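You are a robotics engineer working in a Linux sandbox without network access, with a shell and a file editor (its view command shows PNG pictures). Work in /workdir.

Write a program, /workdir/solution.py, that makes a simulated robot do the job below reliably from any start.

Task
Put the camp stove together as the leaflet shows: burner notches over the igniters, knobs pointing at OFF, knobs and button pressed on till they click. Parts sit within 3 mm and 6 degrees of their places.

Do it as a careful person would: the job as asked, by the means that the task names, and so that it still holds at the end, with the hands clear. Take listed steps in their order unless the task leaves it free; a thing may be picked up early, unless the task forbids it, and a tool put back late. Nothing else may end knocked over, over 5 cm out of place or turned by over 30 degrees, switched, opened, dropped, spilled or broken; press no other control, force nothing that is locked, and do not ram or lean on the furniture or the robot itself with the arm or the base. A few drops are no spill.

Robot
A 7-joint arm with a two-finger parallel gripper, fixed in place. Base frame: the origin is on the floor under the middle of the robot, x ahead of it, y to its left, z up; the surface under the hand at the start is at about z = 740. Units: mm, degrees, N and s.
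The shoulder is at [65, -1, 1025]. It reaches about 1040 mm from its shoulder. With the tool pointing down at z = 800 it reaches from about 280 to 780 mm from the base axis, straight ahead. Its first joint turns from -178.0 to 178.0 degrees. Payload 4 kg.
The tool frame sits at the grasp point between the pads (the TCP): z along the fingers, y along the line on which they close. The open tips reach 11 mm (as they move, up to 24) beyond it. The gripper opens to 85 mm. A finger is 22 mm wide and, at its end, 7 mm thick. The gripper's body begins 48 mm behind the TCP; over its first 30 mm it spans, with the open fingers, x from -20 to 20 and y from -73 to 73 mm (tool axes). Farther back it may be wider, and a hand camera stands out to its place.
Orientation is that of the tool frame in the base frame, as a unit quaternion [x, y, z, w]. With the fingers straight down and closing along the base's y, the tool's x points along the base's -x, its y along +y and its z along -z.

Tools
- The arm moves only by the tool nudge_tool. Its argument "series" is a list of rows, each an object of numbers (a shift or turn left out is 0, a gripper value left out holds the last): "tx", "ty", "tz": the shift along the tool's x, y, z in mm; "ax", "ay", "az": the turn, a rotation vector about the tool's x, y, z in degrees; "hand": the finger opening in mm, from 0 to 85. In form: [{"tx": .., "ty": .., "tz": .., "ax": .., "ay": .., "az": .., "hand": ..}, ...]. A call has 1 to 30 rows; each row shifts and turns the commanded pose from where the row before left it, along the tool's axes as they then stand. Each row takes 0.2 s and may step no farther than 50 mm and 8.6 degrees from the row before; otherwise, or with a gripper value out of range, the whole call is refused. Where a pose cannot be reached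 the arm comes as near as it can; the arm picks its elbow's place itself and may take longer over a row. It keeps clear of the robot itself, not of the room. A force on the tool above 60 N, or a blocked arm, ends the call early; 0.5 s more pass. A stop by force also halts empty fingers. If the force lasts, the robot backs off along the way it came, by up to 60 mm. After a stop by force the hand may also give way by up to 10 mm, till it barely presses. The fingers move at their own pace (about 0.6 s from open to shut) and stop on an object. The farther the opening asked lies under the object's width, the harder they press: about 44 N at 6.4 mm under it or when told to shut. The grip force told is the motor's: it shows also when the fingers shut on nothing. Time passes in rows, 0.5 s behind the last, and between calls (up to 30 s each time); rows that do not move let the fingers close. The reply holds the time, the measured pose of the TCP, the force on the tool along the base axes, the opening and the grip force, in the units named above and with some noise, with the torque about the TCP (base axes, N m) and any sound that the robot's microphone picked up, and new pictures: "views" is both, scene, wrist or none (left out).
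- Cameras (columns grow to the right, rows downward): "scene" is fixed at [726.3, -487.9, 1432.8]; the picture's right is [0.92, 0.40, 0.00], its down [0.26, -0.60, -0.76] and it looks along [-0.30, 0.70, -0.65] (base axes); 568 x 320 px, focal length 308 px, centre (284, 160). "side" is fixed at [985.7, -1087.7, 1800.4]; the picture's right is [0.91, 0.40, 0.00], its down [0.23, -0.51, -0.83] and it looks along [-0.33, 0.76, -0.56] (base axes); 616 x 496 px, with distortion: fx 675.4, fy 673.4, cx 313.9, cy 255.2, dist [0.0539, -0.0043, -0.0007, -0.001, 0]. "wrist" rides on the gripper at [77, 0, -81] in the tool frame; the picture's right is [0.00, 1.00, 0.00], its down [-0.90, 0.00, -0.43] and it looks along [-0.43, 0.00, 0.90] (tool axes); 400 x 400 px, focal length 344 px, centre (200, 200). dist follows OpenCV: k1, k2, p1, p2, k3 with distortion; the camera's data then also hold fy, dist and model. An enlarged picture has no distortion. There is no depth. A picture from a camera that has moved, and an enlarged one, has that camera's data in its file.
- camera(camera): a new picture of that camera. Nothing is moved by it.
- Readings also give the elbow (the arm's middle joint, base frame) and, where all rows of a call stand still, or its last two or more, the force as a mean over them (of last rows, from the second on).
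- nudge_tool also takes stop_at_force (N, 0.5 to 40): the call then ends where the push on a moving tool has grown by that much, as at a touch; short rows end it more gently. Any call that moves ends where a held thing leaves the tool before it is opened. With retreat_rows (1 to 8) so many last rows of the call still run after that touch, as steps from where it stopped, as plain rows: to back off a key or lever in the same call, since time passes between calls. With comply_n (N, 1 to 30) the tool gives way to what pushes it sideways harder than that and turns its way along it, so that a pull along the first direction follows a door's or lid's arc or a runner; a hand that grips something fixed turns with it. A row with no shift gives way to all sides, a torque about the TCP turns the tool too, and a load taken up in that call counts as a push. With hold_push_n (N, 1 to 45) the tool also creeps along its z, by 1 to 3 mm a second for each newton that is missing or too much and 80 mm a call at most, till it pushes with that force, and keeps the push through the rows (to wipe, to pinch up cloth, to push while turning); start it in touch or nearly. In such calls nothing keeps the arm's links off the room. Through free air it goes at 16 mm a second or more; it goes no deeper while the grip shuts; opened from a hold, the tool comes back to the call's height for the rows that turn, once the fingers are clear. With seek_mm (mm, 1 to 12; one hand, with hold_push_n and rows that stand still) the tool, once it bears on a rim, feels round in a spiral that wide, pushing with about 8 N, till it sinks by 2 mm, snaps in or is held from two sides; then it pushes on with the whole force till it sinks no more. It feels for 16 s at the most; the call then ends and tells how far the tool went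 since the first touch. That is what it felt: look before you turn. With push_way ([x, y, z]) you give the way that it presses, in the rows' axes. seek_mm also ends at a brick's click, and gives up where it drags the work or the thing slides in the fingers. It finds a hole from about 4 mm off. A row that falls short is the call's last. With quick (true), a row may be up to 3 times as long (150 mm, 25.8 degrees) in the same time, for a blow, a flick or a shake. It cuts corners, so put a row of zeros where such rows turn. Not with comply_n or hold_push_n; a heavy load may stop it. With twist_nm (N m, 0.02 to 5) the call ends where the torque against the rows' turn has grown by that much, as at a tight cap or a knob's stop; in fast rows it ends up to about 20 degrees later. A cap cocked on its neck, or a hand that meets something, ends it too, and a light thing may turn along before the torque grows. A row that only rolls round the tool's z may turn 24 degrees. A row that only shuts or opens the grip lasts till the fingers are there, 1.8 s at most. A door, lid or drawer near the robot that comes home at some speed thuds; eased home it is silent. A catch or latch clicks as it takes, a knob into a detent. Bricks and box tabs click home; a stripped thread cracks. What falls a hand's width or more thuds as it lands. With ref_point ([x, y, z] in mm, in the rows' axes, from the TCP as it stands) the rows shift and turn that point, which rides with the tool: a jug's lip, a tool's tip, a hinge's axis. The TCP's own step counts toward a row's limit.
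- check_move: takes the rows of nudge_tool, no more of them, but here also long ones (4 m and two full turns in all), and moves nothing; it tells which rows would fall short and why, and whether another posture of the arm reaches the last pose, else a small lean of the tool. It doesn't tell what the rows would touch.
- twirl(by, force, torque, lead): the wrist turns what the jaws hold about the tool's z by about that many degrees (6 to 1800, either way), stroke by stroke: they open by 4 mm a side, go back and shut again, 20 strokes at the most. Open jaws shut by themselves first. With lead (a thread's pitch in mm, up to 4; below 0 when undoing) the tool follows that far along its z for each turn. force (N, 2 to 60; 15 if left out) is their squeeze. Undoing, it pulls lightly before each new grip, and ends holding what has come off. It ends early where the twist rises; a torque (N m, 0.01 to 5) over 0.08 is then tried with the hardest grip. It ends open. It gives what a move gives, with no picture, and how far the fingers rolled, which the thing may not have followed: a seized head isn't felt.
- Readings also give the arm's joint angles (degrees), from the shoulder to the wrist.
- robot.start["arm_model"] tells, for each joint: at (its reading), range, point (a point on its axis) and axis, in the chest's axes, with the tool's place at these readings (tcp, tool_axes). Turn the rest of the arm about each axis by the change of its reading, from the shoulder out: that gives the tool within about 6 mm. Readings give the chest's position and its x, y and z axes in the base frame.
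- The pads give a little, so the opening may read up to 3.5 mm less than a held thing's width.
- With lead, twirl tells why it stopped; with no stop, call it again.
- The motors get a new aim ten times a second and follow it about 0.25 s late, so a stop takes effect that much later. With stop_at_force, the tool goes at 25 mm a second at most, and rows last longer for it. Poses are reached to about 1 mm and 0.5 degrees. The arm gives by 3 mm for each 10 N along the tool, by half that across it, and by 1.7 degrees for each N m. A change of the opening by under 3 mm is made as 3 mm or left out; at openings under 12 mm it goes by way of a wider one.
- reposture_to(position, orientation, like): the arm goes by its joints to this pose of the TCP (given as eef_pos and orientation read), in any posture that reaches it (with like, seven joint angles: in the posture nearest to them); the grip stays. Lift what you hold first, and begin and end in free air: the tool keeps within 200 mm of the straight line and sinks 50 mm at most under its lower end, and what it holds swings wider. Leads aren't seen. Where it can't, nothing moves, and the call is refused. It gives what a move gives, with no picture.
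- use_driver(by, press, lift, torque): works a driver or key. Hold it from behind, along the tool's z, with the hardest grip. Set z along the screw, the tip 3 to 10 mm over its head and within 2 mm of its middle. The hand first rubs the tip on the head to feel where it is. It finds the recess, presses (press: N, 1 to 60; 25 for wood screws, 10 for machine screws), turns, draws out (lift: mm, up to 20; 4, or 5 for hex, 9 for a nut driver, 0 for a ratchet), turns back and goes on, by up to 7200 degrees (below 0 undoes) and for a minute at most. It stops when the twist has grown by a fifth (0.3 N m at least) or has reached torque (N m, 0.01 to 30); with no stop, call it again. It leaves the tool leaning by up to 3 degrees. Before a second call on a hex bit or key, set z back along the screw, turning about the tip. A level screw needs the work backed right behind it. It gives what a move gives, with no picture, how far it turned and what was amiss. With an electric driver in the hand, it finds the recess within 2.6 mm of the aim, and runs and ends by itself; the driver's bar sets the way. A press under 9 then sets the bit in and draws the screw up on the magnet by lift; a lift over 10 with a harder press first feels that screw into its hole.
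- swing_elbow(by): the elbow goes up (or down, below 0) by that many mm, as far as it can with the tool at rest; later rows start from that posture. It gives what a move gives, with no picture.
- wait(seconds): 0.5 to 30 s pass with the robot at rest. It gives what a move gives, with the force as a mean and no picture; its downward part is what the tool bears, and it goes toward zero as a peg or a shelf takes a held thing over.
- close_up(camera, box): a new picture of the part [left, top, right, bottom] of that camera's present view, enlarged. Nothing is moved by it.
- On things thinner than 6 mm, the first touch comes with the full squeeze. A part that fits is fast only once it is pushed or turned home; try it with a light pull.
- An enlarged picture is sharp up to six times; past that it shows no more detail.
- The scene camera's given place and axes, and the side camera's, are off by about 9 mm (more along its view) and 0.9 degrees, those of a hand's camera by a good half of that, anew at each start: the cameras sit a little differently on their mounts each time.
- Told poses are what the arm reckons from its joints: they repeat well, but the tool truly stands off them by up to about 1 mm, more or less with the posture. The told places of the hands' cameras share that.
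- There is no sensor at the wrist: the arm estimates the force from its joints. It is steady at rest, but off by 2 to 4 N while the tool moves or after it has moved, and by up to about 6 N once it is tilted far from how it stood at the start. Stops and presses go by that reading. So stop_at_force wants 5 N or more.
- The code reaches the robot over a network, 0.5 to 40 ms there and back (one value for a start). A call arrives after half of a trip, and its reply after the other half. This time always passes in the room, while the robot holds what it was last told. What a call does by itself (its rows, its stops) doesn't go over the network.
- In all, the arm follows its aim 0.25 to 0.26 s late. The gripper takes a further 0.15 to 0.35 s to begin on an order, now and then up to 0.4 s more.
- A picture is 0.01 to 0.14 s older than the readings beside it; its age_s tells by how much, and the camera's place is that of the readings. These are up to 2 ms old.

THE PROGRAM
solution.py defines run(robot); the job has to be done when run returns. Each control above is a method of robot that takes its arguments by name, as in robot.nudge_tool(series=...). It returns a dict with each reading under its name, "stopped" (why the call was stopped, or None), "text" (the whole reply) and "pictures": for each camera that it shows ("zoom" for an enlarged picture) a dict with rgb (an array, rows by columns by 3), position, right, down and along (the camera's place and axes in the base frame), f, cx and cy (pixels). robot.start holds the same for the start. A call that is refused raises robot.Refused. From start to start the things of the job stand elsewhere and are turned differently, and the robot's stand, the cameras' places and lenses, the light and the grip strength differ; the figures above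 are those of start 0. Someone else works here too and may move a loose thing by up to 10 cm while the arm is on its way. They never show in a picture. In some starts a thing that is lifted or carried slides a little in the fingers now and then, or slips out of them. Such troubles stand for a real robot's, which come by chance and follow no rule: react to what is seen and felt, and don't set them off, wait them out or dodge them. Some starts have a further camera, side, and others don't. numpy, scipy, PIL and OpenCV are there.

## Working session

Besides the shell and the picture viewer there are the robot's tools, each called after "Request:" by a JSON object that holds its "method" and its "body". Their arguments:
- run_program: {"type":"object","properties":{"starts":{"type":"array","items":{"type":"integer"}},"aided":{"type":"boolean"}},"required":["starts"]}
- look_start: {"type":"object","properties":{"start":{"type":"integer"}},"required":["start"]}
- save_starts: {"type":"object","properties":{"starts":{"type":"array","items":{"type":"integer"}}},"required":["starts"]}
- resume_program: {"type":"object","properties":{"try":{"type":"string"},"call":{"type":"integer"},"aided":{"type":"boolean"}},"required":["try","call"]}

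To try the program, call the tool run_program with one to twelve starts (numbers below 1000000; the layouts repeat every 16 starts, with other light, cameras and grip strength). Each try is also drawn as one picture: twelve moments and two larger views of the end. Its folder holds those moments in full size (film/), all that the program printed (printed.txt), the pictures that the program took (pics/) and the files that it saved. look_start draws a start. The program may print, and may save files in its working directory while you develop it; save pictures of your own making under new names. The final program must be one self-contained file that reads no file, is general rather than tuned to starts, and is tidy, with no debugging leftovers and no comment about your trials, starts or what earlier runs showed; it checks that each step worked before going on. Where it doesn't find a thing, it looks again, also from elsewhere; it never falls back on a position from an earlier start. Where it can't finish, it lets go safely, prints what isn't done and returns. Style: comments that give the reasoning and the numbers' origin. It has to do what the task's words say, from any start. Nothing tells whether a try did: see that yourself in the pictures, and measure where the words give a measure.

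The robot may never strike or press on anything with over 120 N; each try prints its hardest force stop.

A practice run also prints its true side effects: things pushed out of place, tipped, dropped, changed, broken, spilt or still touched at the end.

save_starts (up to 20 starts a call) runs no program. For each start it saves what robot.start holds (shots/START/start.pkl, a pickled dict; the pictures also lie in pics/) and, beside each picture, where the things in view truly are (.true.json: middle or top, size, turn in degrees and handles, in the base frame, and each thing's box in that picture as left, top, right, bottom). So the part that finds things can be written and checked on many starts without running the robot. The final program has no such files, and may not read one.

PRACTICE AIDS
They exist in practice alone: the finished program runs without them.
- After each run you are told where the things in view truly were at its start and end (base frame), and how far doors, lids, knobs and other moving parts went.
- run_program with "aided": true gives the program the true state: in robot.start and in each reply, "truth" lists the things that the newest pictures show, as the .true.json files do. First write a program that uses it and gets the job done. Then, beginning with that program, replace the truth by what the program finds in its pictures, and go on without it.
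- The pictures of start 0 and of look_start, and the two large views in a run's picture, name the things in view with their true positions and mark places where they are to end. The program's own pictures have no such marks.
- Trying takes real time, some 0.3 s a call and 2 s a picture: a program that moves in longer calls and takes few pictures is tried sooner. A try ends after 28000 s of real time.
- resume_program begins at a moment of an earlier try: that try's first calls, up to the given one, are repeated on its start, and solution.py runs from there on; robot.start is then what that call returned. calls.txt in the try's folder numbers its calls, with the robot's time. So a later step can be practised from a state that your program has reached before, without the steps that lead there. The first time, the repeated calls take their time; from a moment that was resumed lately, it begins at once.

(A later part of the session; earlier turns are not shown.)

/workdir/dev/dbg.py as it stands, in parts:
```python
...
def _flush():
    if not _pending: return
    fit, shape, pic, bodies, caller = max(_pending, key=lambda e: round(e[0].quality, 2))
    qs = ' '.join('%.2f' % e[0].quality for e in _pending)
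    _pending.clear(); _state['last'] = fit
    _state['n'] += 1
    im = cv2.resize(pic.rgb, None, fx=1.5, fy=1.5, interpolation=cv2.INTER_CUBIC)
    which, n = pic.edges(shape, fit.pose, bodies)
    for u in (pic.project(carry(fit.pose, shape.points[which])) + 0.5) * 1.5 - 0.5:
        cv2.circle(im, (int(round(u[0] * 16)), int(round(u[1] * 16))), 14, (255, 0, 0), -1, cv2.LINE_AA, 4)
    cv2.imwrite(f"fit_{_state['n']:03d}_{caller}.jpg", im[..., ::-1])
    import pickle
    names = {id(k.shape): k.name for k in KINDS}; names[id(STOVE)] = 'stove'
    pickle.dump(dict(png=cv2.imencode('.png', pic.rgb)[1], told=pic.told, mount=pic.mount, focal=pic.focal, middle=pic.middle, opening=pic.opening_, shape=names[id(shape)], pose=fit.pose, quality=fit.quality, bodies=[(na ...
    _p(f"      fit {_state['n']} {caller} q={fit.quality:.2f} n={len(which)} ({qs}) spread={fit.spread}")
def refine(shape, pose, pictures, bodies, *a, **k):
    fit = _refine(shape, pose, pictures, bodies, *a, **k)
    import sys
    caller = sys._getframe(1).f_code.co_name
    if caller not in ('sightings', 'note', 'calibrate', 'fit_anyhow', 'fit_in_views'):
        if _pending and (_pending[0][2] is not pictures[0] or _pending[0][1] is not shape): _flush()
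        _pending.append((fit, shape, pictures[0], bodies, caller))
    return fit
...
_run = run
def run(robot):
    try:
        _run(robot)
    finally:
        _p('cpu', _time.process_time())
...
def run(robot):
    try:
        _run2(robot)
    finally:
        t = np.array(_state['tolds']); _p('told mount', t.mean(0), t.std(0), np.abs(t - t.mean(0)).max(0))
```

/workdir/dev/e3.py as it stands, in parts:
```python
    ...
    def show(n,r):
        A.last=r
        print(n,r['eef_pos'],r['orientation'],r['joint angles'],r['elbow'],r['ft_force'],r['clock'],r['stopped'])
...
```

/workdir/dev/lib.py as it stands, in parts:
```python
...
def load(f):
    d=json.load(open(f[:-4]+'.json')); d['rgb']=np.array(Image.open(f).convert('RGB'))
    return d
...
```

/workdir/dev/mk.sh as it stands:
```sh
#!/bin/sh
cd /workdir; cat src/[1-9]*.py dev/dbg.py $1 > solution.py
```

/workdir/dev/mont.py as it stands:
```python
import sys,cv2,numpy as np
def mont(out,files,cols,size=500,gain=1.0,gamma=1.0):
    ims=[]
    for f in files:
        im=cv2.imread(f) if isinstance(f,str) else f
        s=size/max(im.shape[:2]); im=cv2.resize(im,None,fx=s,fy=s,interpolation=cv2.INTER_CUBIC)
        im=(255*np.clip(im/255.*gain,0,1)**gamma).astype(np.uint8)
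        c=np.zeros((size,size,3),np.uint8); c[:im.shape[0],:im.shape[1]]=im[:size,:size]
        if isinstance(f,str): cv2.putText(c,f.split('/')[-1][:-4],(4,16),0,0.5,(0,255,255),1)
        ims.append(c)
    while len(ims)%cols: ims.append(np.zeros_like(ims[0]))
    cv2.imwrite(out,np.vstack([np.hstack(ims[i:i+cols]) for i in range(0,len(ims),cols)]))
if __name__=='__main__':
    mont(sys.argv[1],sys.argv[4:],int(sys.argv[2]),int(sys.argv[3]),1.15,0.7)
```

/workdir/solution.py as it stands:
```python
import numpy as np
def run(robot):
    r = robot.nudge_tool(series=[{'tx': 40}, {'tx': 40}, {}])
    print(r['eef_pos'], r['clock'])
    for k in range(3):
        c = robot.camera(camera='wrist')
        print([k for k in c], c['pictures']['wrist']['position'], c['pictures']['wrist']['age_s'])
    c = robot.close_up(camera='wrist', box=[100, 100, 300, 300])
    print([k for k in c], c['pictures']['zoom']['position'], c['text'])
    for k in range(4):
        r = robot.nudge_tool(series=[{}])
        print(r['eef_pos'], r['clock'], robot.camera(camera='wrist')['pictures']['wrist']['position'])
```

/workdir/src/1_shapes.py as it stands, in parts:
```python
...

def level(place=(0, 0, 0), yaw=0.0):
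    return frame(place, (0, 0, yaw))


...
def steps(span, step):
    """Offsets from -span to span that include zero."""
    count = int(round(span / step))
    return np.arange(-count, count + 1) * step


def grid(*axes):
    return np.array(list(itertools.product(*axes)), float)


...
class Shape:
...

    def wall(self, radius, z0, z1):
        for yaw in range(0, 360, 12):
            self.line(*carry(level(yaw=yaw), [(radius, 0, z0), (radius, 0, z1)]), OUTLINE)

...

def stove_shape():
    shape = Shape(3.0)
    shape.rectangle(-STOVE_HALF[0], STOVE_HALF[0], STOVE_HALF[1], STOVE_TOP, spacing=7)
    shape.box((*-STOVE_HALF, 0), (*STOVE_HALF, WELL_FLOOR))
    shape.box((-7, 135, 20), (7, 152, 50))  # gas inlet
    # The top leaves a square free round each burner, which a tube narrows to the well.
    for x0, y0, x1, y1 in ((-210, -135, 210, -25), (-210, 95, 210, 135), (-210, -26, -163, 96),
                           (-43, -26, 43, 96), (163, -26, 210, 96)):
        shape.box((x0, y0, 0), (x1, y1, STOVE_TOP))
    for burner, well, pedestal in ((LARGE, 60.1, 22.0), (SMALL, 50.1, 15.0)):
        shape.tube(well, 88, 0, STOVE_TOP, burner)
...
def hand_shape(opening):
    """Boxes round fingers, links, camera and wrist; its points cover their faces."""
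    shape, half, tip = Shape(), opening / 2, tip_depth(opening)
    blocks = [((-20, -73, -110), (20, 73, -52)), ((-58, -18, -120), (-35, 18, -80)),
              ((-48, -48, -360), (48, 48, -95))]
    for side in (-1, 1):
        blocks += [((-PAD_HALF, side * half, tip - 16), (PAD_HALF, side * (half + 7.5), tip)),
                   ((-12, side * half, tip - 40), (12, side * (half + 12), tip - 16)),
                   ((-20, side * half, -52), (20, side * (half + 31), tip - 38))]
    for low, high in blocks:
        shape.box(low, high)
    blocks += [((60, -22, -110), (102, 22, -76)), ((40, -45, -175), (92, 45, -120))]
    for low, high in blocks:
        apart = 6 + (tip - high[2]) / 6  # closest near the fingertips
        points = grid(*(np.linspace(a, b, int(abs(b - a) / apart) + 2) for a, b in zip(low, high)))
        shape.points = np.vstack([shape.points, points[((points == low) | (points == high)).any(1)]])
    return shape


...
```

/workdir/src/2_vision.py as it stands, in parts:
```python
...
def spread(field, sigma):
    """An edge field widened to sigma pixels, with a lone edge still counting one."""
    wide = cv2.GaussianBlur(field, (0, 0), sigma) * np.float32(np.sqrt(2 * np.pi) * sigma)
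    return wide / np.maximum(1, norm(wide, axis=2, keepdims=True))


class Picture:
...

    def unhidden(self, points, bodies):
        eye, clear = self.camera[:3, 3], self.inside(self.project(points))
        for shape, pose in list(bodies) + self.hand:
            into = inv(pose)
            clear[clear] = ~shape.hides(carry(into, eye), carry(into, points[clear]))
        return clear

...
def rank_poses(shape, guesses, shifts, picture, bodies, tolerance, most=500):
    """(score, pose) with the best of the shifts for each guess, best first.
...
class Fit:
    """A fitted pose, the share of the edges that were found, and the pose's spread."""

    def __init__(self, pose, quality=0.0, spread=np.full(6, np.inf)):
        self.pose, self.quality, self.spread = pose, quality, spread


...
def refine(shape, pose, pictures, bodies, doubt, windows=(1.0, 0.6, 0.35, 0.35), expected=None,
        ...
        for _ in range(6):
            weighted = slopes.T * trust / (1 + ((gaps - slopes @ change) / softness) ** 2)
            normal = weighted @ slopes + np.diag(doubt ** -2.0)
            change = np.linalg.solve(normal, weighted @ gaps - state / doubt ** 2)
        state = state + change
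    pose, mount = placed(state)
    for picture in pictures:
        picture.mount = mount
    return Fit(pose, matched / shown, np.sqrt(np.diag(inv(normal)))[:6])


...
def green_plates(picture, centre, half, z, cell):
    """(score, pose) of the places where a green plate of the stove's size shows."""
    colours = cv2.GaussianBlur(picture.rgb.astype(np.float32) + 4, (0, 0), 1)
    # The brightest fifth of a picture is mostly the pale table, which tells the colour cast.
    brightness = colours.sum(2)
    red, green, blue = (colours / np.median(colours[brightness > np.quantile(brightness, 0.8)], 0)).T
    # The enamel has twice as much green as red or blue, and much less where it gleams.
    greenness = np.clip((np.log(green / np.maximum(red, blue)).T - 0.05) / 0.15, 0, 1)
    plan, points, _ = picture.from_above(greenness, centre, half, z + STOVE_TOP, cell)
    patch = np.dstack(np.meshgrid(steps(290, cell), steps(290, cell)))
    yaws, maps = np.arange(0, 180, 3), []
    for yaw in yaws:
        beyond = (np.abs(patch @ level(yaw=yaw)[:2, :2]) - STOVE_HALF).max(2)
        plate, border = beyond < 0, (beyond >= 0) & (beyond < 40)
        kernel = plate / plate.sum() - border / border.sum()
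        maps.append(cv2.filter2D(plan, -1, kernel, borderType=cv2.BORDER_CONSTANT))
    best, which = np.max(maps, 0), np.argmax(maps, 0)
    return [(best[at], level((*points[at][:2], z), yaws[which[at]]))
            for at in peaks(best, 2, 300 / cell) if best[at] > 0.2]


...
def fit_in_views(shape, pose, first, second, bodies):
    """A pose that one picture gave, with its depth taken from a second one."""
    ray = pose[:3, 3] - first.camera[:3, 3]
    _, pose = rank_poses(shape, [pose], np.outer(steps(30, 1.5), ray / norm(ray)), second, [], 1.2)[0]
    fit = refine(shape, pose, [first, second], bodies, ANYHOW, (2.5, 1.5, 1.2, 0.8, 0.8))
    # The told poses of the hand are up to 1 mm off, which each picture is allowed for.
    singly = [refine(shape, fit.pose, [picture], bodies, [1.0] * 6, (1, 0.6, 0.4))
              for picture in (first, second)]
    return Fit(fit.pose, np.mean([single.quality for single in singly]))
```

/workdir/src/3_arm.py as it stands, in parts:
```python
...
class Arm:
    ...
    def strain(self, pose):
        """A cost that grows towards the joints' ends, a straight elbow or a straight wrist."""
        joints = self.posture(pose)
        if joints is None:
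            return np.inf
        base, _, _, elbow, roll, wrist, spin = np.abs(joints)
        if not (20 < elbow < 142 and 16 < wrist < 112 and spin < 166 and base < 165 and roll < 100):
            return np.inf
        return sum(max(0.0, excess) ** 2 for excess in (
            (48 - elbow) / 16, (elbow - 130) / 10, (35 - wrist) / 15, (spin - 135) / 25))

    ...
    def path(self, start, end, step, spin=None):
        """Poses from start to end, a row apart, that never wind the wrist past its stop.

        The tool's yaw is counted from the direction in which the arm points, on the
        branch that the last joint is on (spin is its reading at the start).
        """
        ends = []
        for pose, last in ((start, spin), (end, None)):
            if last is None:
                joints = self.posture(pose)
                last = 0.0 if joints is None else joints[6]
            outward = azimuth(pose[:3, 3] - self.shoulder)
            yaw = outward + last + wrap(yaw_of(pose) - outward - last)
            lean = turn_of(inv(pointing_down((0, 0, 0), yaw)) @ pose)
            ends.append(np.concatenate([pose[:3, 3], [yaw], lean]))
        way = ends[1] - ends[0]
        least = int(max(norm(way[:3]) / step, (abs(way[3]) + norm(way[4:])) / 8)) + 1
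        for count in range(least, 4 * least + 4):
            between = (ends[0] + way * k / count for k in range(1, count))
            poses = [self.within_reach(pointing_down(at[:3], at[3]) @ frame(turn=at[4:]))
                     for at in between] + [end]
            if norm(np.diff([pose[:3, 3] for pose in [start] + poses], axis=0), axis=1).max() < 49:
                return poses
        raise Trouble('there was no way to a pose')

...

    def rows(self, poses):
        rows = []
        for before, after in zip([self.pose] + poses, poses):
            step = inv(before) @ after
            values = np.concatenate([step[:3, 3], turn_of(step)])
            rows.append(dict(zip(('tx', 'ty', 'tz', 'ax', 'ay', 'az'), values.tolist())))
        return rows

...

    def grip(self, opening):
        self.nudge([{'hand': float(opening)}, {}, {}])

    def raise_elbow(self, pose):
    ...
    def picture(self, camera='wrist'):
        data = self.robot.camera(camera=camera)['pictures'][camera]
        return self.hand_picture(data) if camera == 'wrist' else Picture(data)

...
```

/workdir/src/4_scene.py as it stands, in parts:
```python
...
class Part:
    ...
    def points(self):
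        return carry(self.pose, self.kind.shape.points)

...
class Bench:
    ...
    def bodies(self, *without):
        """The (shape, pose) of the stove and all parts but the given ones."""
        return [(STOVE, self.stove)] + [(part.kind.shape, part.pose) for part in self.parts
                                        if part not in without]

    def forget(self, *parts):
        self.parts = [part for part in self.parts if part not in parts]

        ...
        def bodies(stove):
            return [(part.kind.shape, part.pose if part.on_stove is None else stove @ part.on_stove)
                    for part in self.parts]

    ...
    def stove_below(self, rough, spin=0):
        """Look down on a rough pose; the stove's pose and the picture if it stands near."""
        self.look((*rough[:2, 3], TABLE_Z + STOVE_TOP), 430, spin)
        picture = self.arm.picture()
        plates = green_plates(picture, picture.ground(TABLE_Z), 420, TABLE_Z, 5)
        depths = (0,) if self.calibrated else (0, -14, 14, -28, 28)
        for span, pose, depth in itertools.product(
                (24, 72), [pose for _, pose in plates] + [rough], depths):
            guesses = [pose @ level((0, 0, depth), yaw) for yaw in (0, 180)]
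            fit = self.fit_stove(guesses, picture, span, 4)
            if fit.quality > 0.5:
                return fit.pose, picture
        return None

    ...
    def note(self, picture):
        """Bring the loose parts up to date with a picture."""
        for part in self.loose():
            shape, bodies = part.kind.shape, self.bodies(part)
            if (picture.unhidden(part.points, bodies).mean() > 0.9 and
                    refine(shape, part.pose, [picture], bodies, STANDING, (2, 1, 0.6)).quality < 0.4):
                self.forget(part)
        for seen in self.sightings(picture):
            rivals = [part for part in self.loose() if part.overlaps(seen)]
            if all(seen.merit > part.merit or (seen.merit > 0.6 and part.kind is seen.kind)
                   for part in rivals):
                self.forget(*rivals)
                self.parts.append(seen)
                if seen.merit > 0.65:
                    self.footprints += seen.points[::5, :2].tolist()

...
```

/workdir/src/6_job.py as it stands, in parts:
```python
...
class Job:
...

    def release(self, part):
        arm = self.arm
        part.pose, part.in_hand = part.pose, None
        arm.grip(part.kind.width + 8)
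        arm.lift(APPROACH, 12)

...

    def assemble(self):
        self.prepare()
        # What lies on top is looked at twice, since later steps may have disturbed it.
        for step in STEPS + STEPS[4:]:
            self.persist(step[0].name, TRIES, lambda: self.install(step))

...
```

```bash
cd /workdir && ls runs/002_start0/pics runs/003_start0/pics | grep png | tr '\n' ' '; cat runs/002_start0/solution.py | head -40; python3 - <<'E'
import json,glob
for s in range(16):
    out=set()
    for f in glob.glob(f'shots/{s}/pics/*.true.json'):
        for t in json.load(open(f))['things']:
            if 'leaflet' in t['name']: out.add((t['name'],tuple(t['centre']),t['yaw']))
    print(s,out)
E
```

```text
000_scene.png 000_side.png 000_wrist.png 001_zoom.png 002_zoom.png 004_wrist.png 005_zoom.png 007_wrist.png 008_zoom.png 009_zoom.png 010_zoom.png 011_zoom.png 000_scene.png 000_side.png 000_wrist.png 006_wrist.png 007_zoom.png 008_zoom.png 009_zoom.png 010_zoom.png 011_zoom.png 012_zoom.png 013_zoom.png 014_zoom.png 015_zoom.png 020_zoom.png 022_zoom.png 025_zoom.png 030_zoom.png 032_zoom.png 034_zoom.png 039_zoom.png 042_zoom.png 044_zoom.png 049_zoom.png 051_zoom.png 054_zoom.png 059_zoom.png 061_zoom.png 064_zoom.png 069_zoom.png 072_zoom.png 074_zoom.png 079_zoom.png 082_zoom.png 084_zoom.png 089_zoom.png 091_zoom.png 093_zoom.png 099_zoom.png 101_zoom.png 103_zoom.png 109_zoom.png 111_zoom.png 113_zoom.png 118_zoom.png 120_zoom.png 122_zoom.png import numpy as np, cv2, pickle, time
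from scipy.spatial.transform import Rotation as Rot

def down(yaw):
    """tool pointing down, tool x along base azimuth yaw (deg)"""
    a=np.radians(yaw)
    x=np.array([np.cos(a),np.sin(a),0]); z=np.array([0,0,-1.]); y=np.cross(z,x)
    return np.column_stack([x,y,z])

class Arm:
    def __init__(s,robot):
        s.r=robot; s.last=robot.start; s.n=0; s.shots=[]
    @property
    def p(s): return np.array(s.last['eef_pos'],float)
    @property
    def R(s): return Rot.from_quat(s.last['orientation']).as_matrix()
    def rows(s,p,R,step=45,astep=8,p0=None,R0=None):
        p0=s.p if p0 is None else p0; R0=s.R if R0 is None else R0
        rv=Rot.from_matrix(R0.T@R).as_rotvec()
        n=int(max(1,np.ceil(np.linalg.norm(p-p0)/step),np.ceil(np.degrees(np.linalg.norm(rv))/astep)))
        out=[];Rc=R0
        for i in range(n):
            t=Rc.T@(p-p0)/n; a=np.degrees(rv)/n
            out.append(dict(tx=t[0],ty=t[1],tz=t[2],ax=a[0],ay=a[1],az=a[2]))
            Rc=Rc@Rot.from_rotvec(rv/n).as_matrix()
        return [{k:float(v) for k,v in r.items()} for r in out]
    def nudge(s,rows,**k):
        s.last=s.r.nudge_tool(series=rows,**k)
        return s.last
    def go(s,p,R=None,hand=None,step=45,**k):
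        p=np.array(p,float); R=s.R if R is None else R
        rows=s.rows(p,R,step)
        if hand is not None: rows[0]['hand']=hand
        for i in range(0,len(rows),30):
            s.nudge(rows[i:i+30],**k)
        e=s.p-p; ea=np.degrees(Rot.from_matrix(R@s.R.T).as_rotvec())
        print('go',p.round(1),'err',e.round(1),ea.round(1),'F',s.last['ft_force'],'w',s.last['gripper_width'],s.last['gripper_force'],'q',s.last['joint angles'],s.last['stopped'],'t',s.last['clock'])
        return s.last
    def shot(s,name,cam='wrist',box=None):
        r=s.r.camera(camera=cam) if box is None else s.r.close_up(camera=cam,box=[float(b) for b in box])
0 set()
1 set()
2 set()
3 set()
4 set()
5 set()
6 set()
7 set()
8 set()
9 set()
10 set()
11 set()
12 set()
13 set()
14 set()
15 set()
```

```bash
cd /workdir && python3 dev/mont.py /tmp/m.png 3 500 runs/002_start0/pics/00[1258]_zoom.png runs/002_start0/pics/01[01]_zoom.png
```

```text
(no output)
```

View /tmp/m.png

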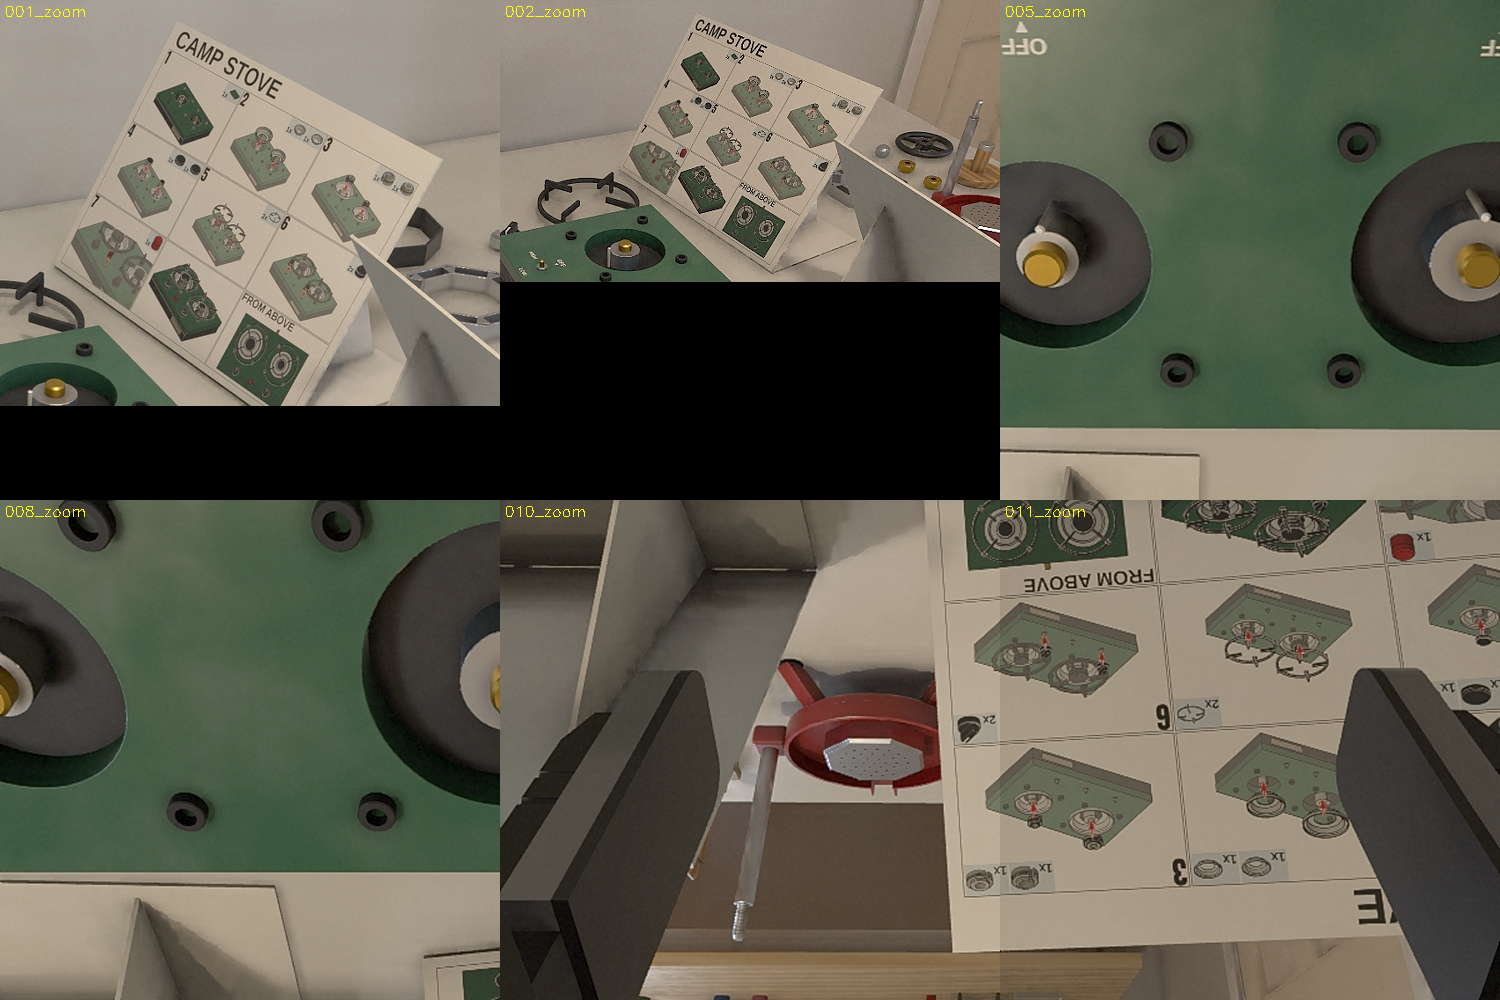

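```bash
cd /workdir && sed -n 358,368p src/1_shapes.py; python3 -m pyflakes --version 2>/dev/null; python3 -m pycodestyle --version 2>/dev/null; cat src/[1-9]*.py > /tmp/clean.py; python3 - <<'E'
import ast,re,collections
s=open('/tmp/clean.py').read(); t=ast.parse(s)
names=collections.Counter(re.findall(r'[A-Za-z_]\w*',s))
for n in ast.walk(t):
    if isinstance(n,(ast.FunctionDef,ast.ClassDef)):
        if names[n.name]<2: print('unused',n.name)
        if not ast.get_docstring(n) and not n.name.startswith('__'): print('nodoc',n.name,end='; ')
    if isinstance(n,ast.FunctionDef):
        stores={x.id for x in ast.walk(n) if isinstance(x,ast.Name) and isinstance(x.ctx,ast.Store)}|{a.arg for a in n.args.args}
        loads={x.id for x in ast.walk(n) if isinstance(x,ast.Name) and isinstance(x.ctx,ast.Load)}
        u=stores-loads-{'_','self'}
        if u: print('\nunused var',n.name,u)
for n in t.body:
    if isinstance(n,ast.Assign):
        for x in ast.walk(n):
            if isinstance(x,ast.Name) and isinstance(x.ctx,ast.Store) and names[x.id]<2: print('unused const',x.id)
print(); print([k for k in re.findall(r'self\.(\w+) =',s) if len(re.findall(r'\.'+k+r'\b',s))<2])
print(len(re.findall('spread',s)), [l for l in s.split('\n') if '.spread' in l])
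E
```

```text
                   ((-20, side * half, -52), (20, side * (half + 31), tip - 38))]
    for low, high in blocks:
        shape.box(low, high)
    blocks += [((60, -22, -110), (102, 22, -76)), ((40, -45, -175), (92, 45, -120))]
    for low, high in blocks:
        apart = 6 + (tip - high[2]) / 6  # closest near the fingertips
        points = grid(*(np.linspace(a, b, int(abs(b - a) / apart) + 2) for a, b in zip(low, high)))
        shape.points = np.vstack([shape.points, points[((points == low) | (points == high)).any(1)]])
    return shape


nodoc level; nodoc shifted; nodoc turn_of; nodoc azimuth; nodoc yaw_of; nodoc tilt_of; nodoc wrap; nodoc grid; nodoc stove_shape; nodoc button_shape; nodoc bowl_kind; nodoc head_kind; nodoc cap_kind; nodoc signed_angle; nodoc run; nodoc _add; nodoc circle; nodoc wall; nodoc tube; nodoc box; nodoc camera; nodoc inside; nodoc unhidden; nodoc placed; nodoc field_at; nodoc colour; nodoc pose; nodoc opening; nodoc rows; nodoc route; nodoc lift; nodoc grip; nodoc hand_picture; nodoc picture; nodoc pose; nodoc pose; nodoc points; nodoc middle; nodoc overlaps; nodoc forget; nodoc held; nodoc loose; nodoc remembered; nodoc way_cost; nodoc check_hold; nodoc release; nodoc assemble; nodoc lifted; nodoc bodies; nodoc placed; nodoc misses; nodoc likelihood; 
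['spread']
8 ['        self.pose, self.quality, self.spread = pose, quality, spread']
```

```bash
cd /workdir && python3 - <<'E'
def sub(p,a,b,n=1):
    s=open(p).read(); assert s.count(a)==n,(p,a,s.count(a))
    open(p,'w').write(s.replace(a,b))
A,B,C,D,E_,F=['src/%s.py'%n for n in ('1_shapes','2_vision','3_arm','4_scene','5_plan','6_job')]
sub(A,'''        shape.points = np.vstack([shape.points, points[((points == low) | (points == high)).any(1)]])
''','''        on_face = ((points == low) | (points == high)).any(1)
        shape.points = np.vstack([shape.points, points[on_face]])
''')
sub(A,'''def level(place=(0, 0, 0), yaw=0.0):
''','''def level(place=(0, 0, 0), yaw=0.0):
    """An upright pose."""
''')
sub(A,'''def grid(*axes):
''','''def grid(*axes):
    """All combinations of the axes' values, one in each row."""
''')
sub(A,'''    def wall(self, radius, z0, z1):
''','''    def wall(self, radius, z0, z1):
        """Upright lines round a cylinder, of which those on its outline will show."""
''')
sub(A,'''def stove_shape():
''','''def stove_shape():
    """A box with two wells, in each a pedestal with jet and igniter, and three stems."""
''')
sub(A,'''    blocks += [((60, -22, -110), (102, 22, -76)), ((40, -45, -175), (92, 45, -120))]
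''','''    # The camera and its bracket can hit things, but they hide nothing from it.
    blocks += [((60, -22, -110), (102, 22, -76)), ((40, -45, -175), (92, 45, -120))]
''')
sub(A,'''    """Boxes round fingers, links, camera and wrist; its points cover their faces."""
''','''    """Boxes round fingers, links, camera and wrist; its points cover their faces.

    Pads and body have the sizes that the task tells; the rest is as the cameras show it.
    """
''')
sub(B,'''    """A fitted pose, the share of the edges that were found, and the pose's spread."""

    def __init__(self, pose, quality=0.0, spread=np.full(6, np.inf)):
        self.pose, self.quality, self.spread = pose, quality, spread
''','''    """A fitted pose, and as its quality the share of its edges that the pictures show.

    Glare and shade hide up to 0.4 of a thing's true edges, while chance edges match up to
    0.3 of those of a wrong pose. The limits put on a quality lie between 0.3 and 0.6 for that.
    """

    def __init__(self, pose, quality=0.0):
        self.pose, self.quality = pose, quality
''')
sub(B,"    return Fit(pose, matched / shown, np.sqrt(np.diag(inv(normal)))[:6])","    return Fit(pose, matched / shown)")
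sub(B,'''    red, green, blue = (colours / np.median(colours[brightness > np.quantile(brightness, 0.8)], 0)).T
''','''    white = np.median(colours[brightness > np.quantile(brightness, 0.8)], 0)
    red, green, blue = (colours / white).T
''')
sub(B,'''    _, pose = rank_poses(shape, [pose], np.outer(steps(30, 1.5), ray / norm(ray)), second, [], 1.2)[0]
''','''    depths = np.outer(steps(30, 1.5), ray / norm(ray))
    _, pose = rank_poses(shape, [pose], depths, second, [], 1.2)[0]
''')
sub(B,'''    def unhidden(self, points, bodies):
''','''    def unhidden(self, points, bodies):
        """Which of the points lie in the picture with no body and no finger before them."""
''')
sub(B,'''    # The enamel has twice as much green''','''    # The enamel has twice as much green''')
sub(B,'''        beyond = (np.abs(patch @ level(yaw=yaw)[:2, :2]) - STOVE_HALF).max(2)
''','''        # A plate scores by how much greener it is than a 40 mm border round it.
        beyond = (np.abs(patch @ level(yaw=yaw)[:2, :2]) - STOVE_HALF).max(2)
''')
sub(C,'''    def rows(self, poses):
''','''    def rows(self, poses):
        """The rows of nudge_tool that lead from the measured pose through some poses."""
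''')
sub(C,'''        """A cost that grows towards the joints' ends, a straight elbow or a straight wrist."""
''','''        """A cost that grows towards the joints' ends, a straight elbow or a straight wrist.

        The limits keep some 10 degrees inside the ranges that the arm's model tells.
        """
''')
sub(C,'''        least = int(max(norm(way[:3]) / step, (abs(way[3]) + norm(way[4:])) / 8)) + 1
''','''        # A row may step 50 mm and turn 8.6 degrees at most.
        least = int(max(norm(way[:3]) / step, (abs(way[3]) + norm(way[4:])) / 8)) + 1
''')
sub(C,'''    def grip(self, opening):
''','''    def grip(self, opening):
        """Two more still rows let the fingers, which begin up to 0.75 s late, get there."""
''')
sub(D,'''            shape, bodies = part.kind.shape, self.bodies(part)
            if (picture.unhidden(part.points, bodies).mean() > 0.9 and
                    refine(shape, part.pose, [picture], bodies, STANDING, (2, 1, 0.6)).quality < 0.4):
                self.forget(part)
''','''            bodies = self.bodies(part)
            if picture.unhidden(part.points, bodies).mean() > 0.9:
                fit = refine(part.kind.shape, part.pose, [picture], bodies, STANDING, (2, 1, 0.6))
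                if fit.quality < 0.4:
                    self.forget(part)
''')
sub(D,'''        depths = (0,) if self.calibrated else (0, -14, 14, -28, 28)
''','''        # Until the mount is known, the stove may seem up to three times its doubt off in depth.
        depths = (0,) if self.calibrated else (0, -14, 14, -28, 28)
''')
sub(F,'''    def release(self, part):
''','''    def release(self, part):
        """Open by 4 mm a side, which the fingers have room for at every seat, and rise."""
''')
sub(F,'''    def assemble(self):
''','''    def assemble(self):
        """Go through the leaflet's steps."""
''')
sub(F,'''def run(robot):
''','''def run(robot):
    """Do the job, get the hand clear whatever happens, and tell what is left undone."""
''')
s=open('dev/dbg.py').read().replace(' spread={fit.spread}',' spread='); open('dev/dbg.py','w').write(s)
E
awk 'length > 100 {print FILENAME": "FNR": "length}' src/*.py; python3 - <<'E'
import pickle
st=pickle.load(open('/workdir/shots/0/start.pkl','rb')); print(st['arm_model']['range'])
E
```

```text
[[-175.0, 175.0], [-126.0, 126.0], [-175.0, 175.0], [2.0, 145.0], [-175.0, 175.0], [-117.0, 117.0], [-175.0, 175.0]]
```

```bash
cd /workdir && sed -i "s/The limits keep some 10 degrees inside the ranges that the arm's model tells./The limits keep at least 3 degrees inside the ranges that the arm's model tells./" src/3_arm.py && sh dev/mk.sh && python3 -c "import solution" && rm -f log.txt && cp -r src /tmp/src_036
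```

```text
(no output)
```

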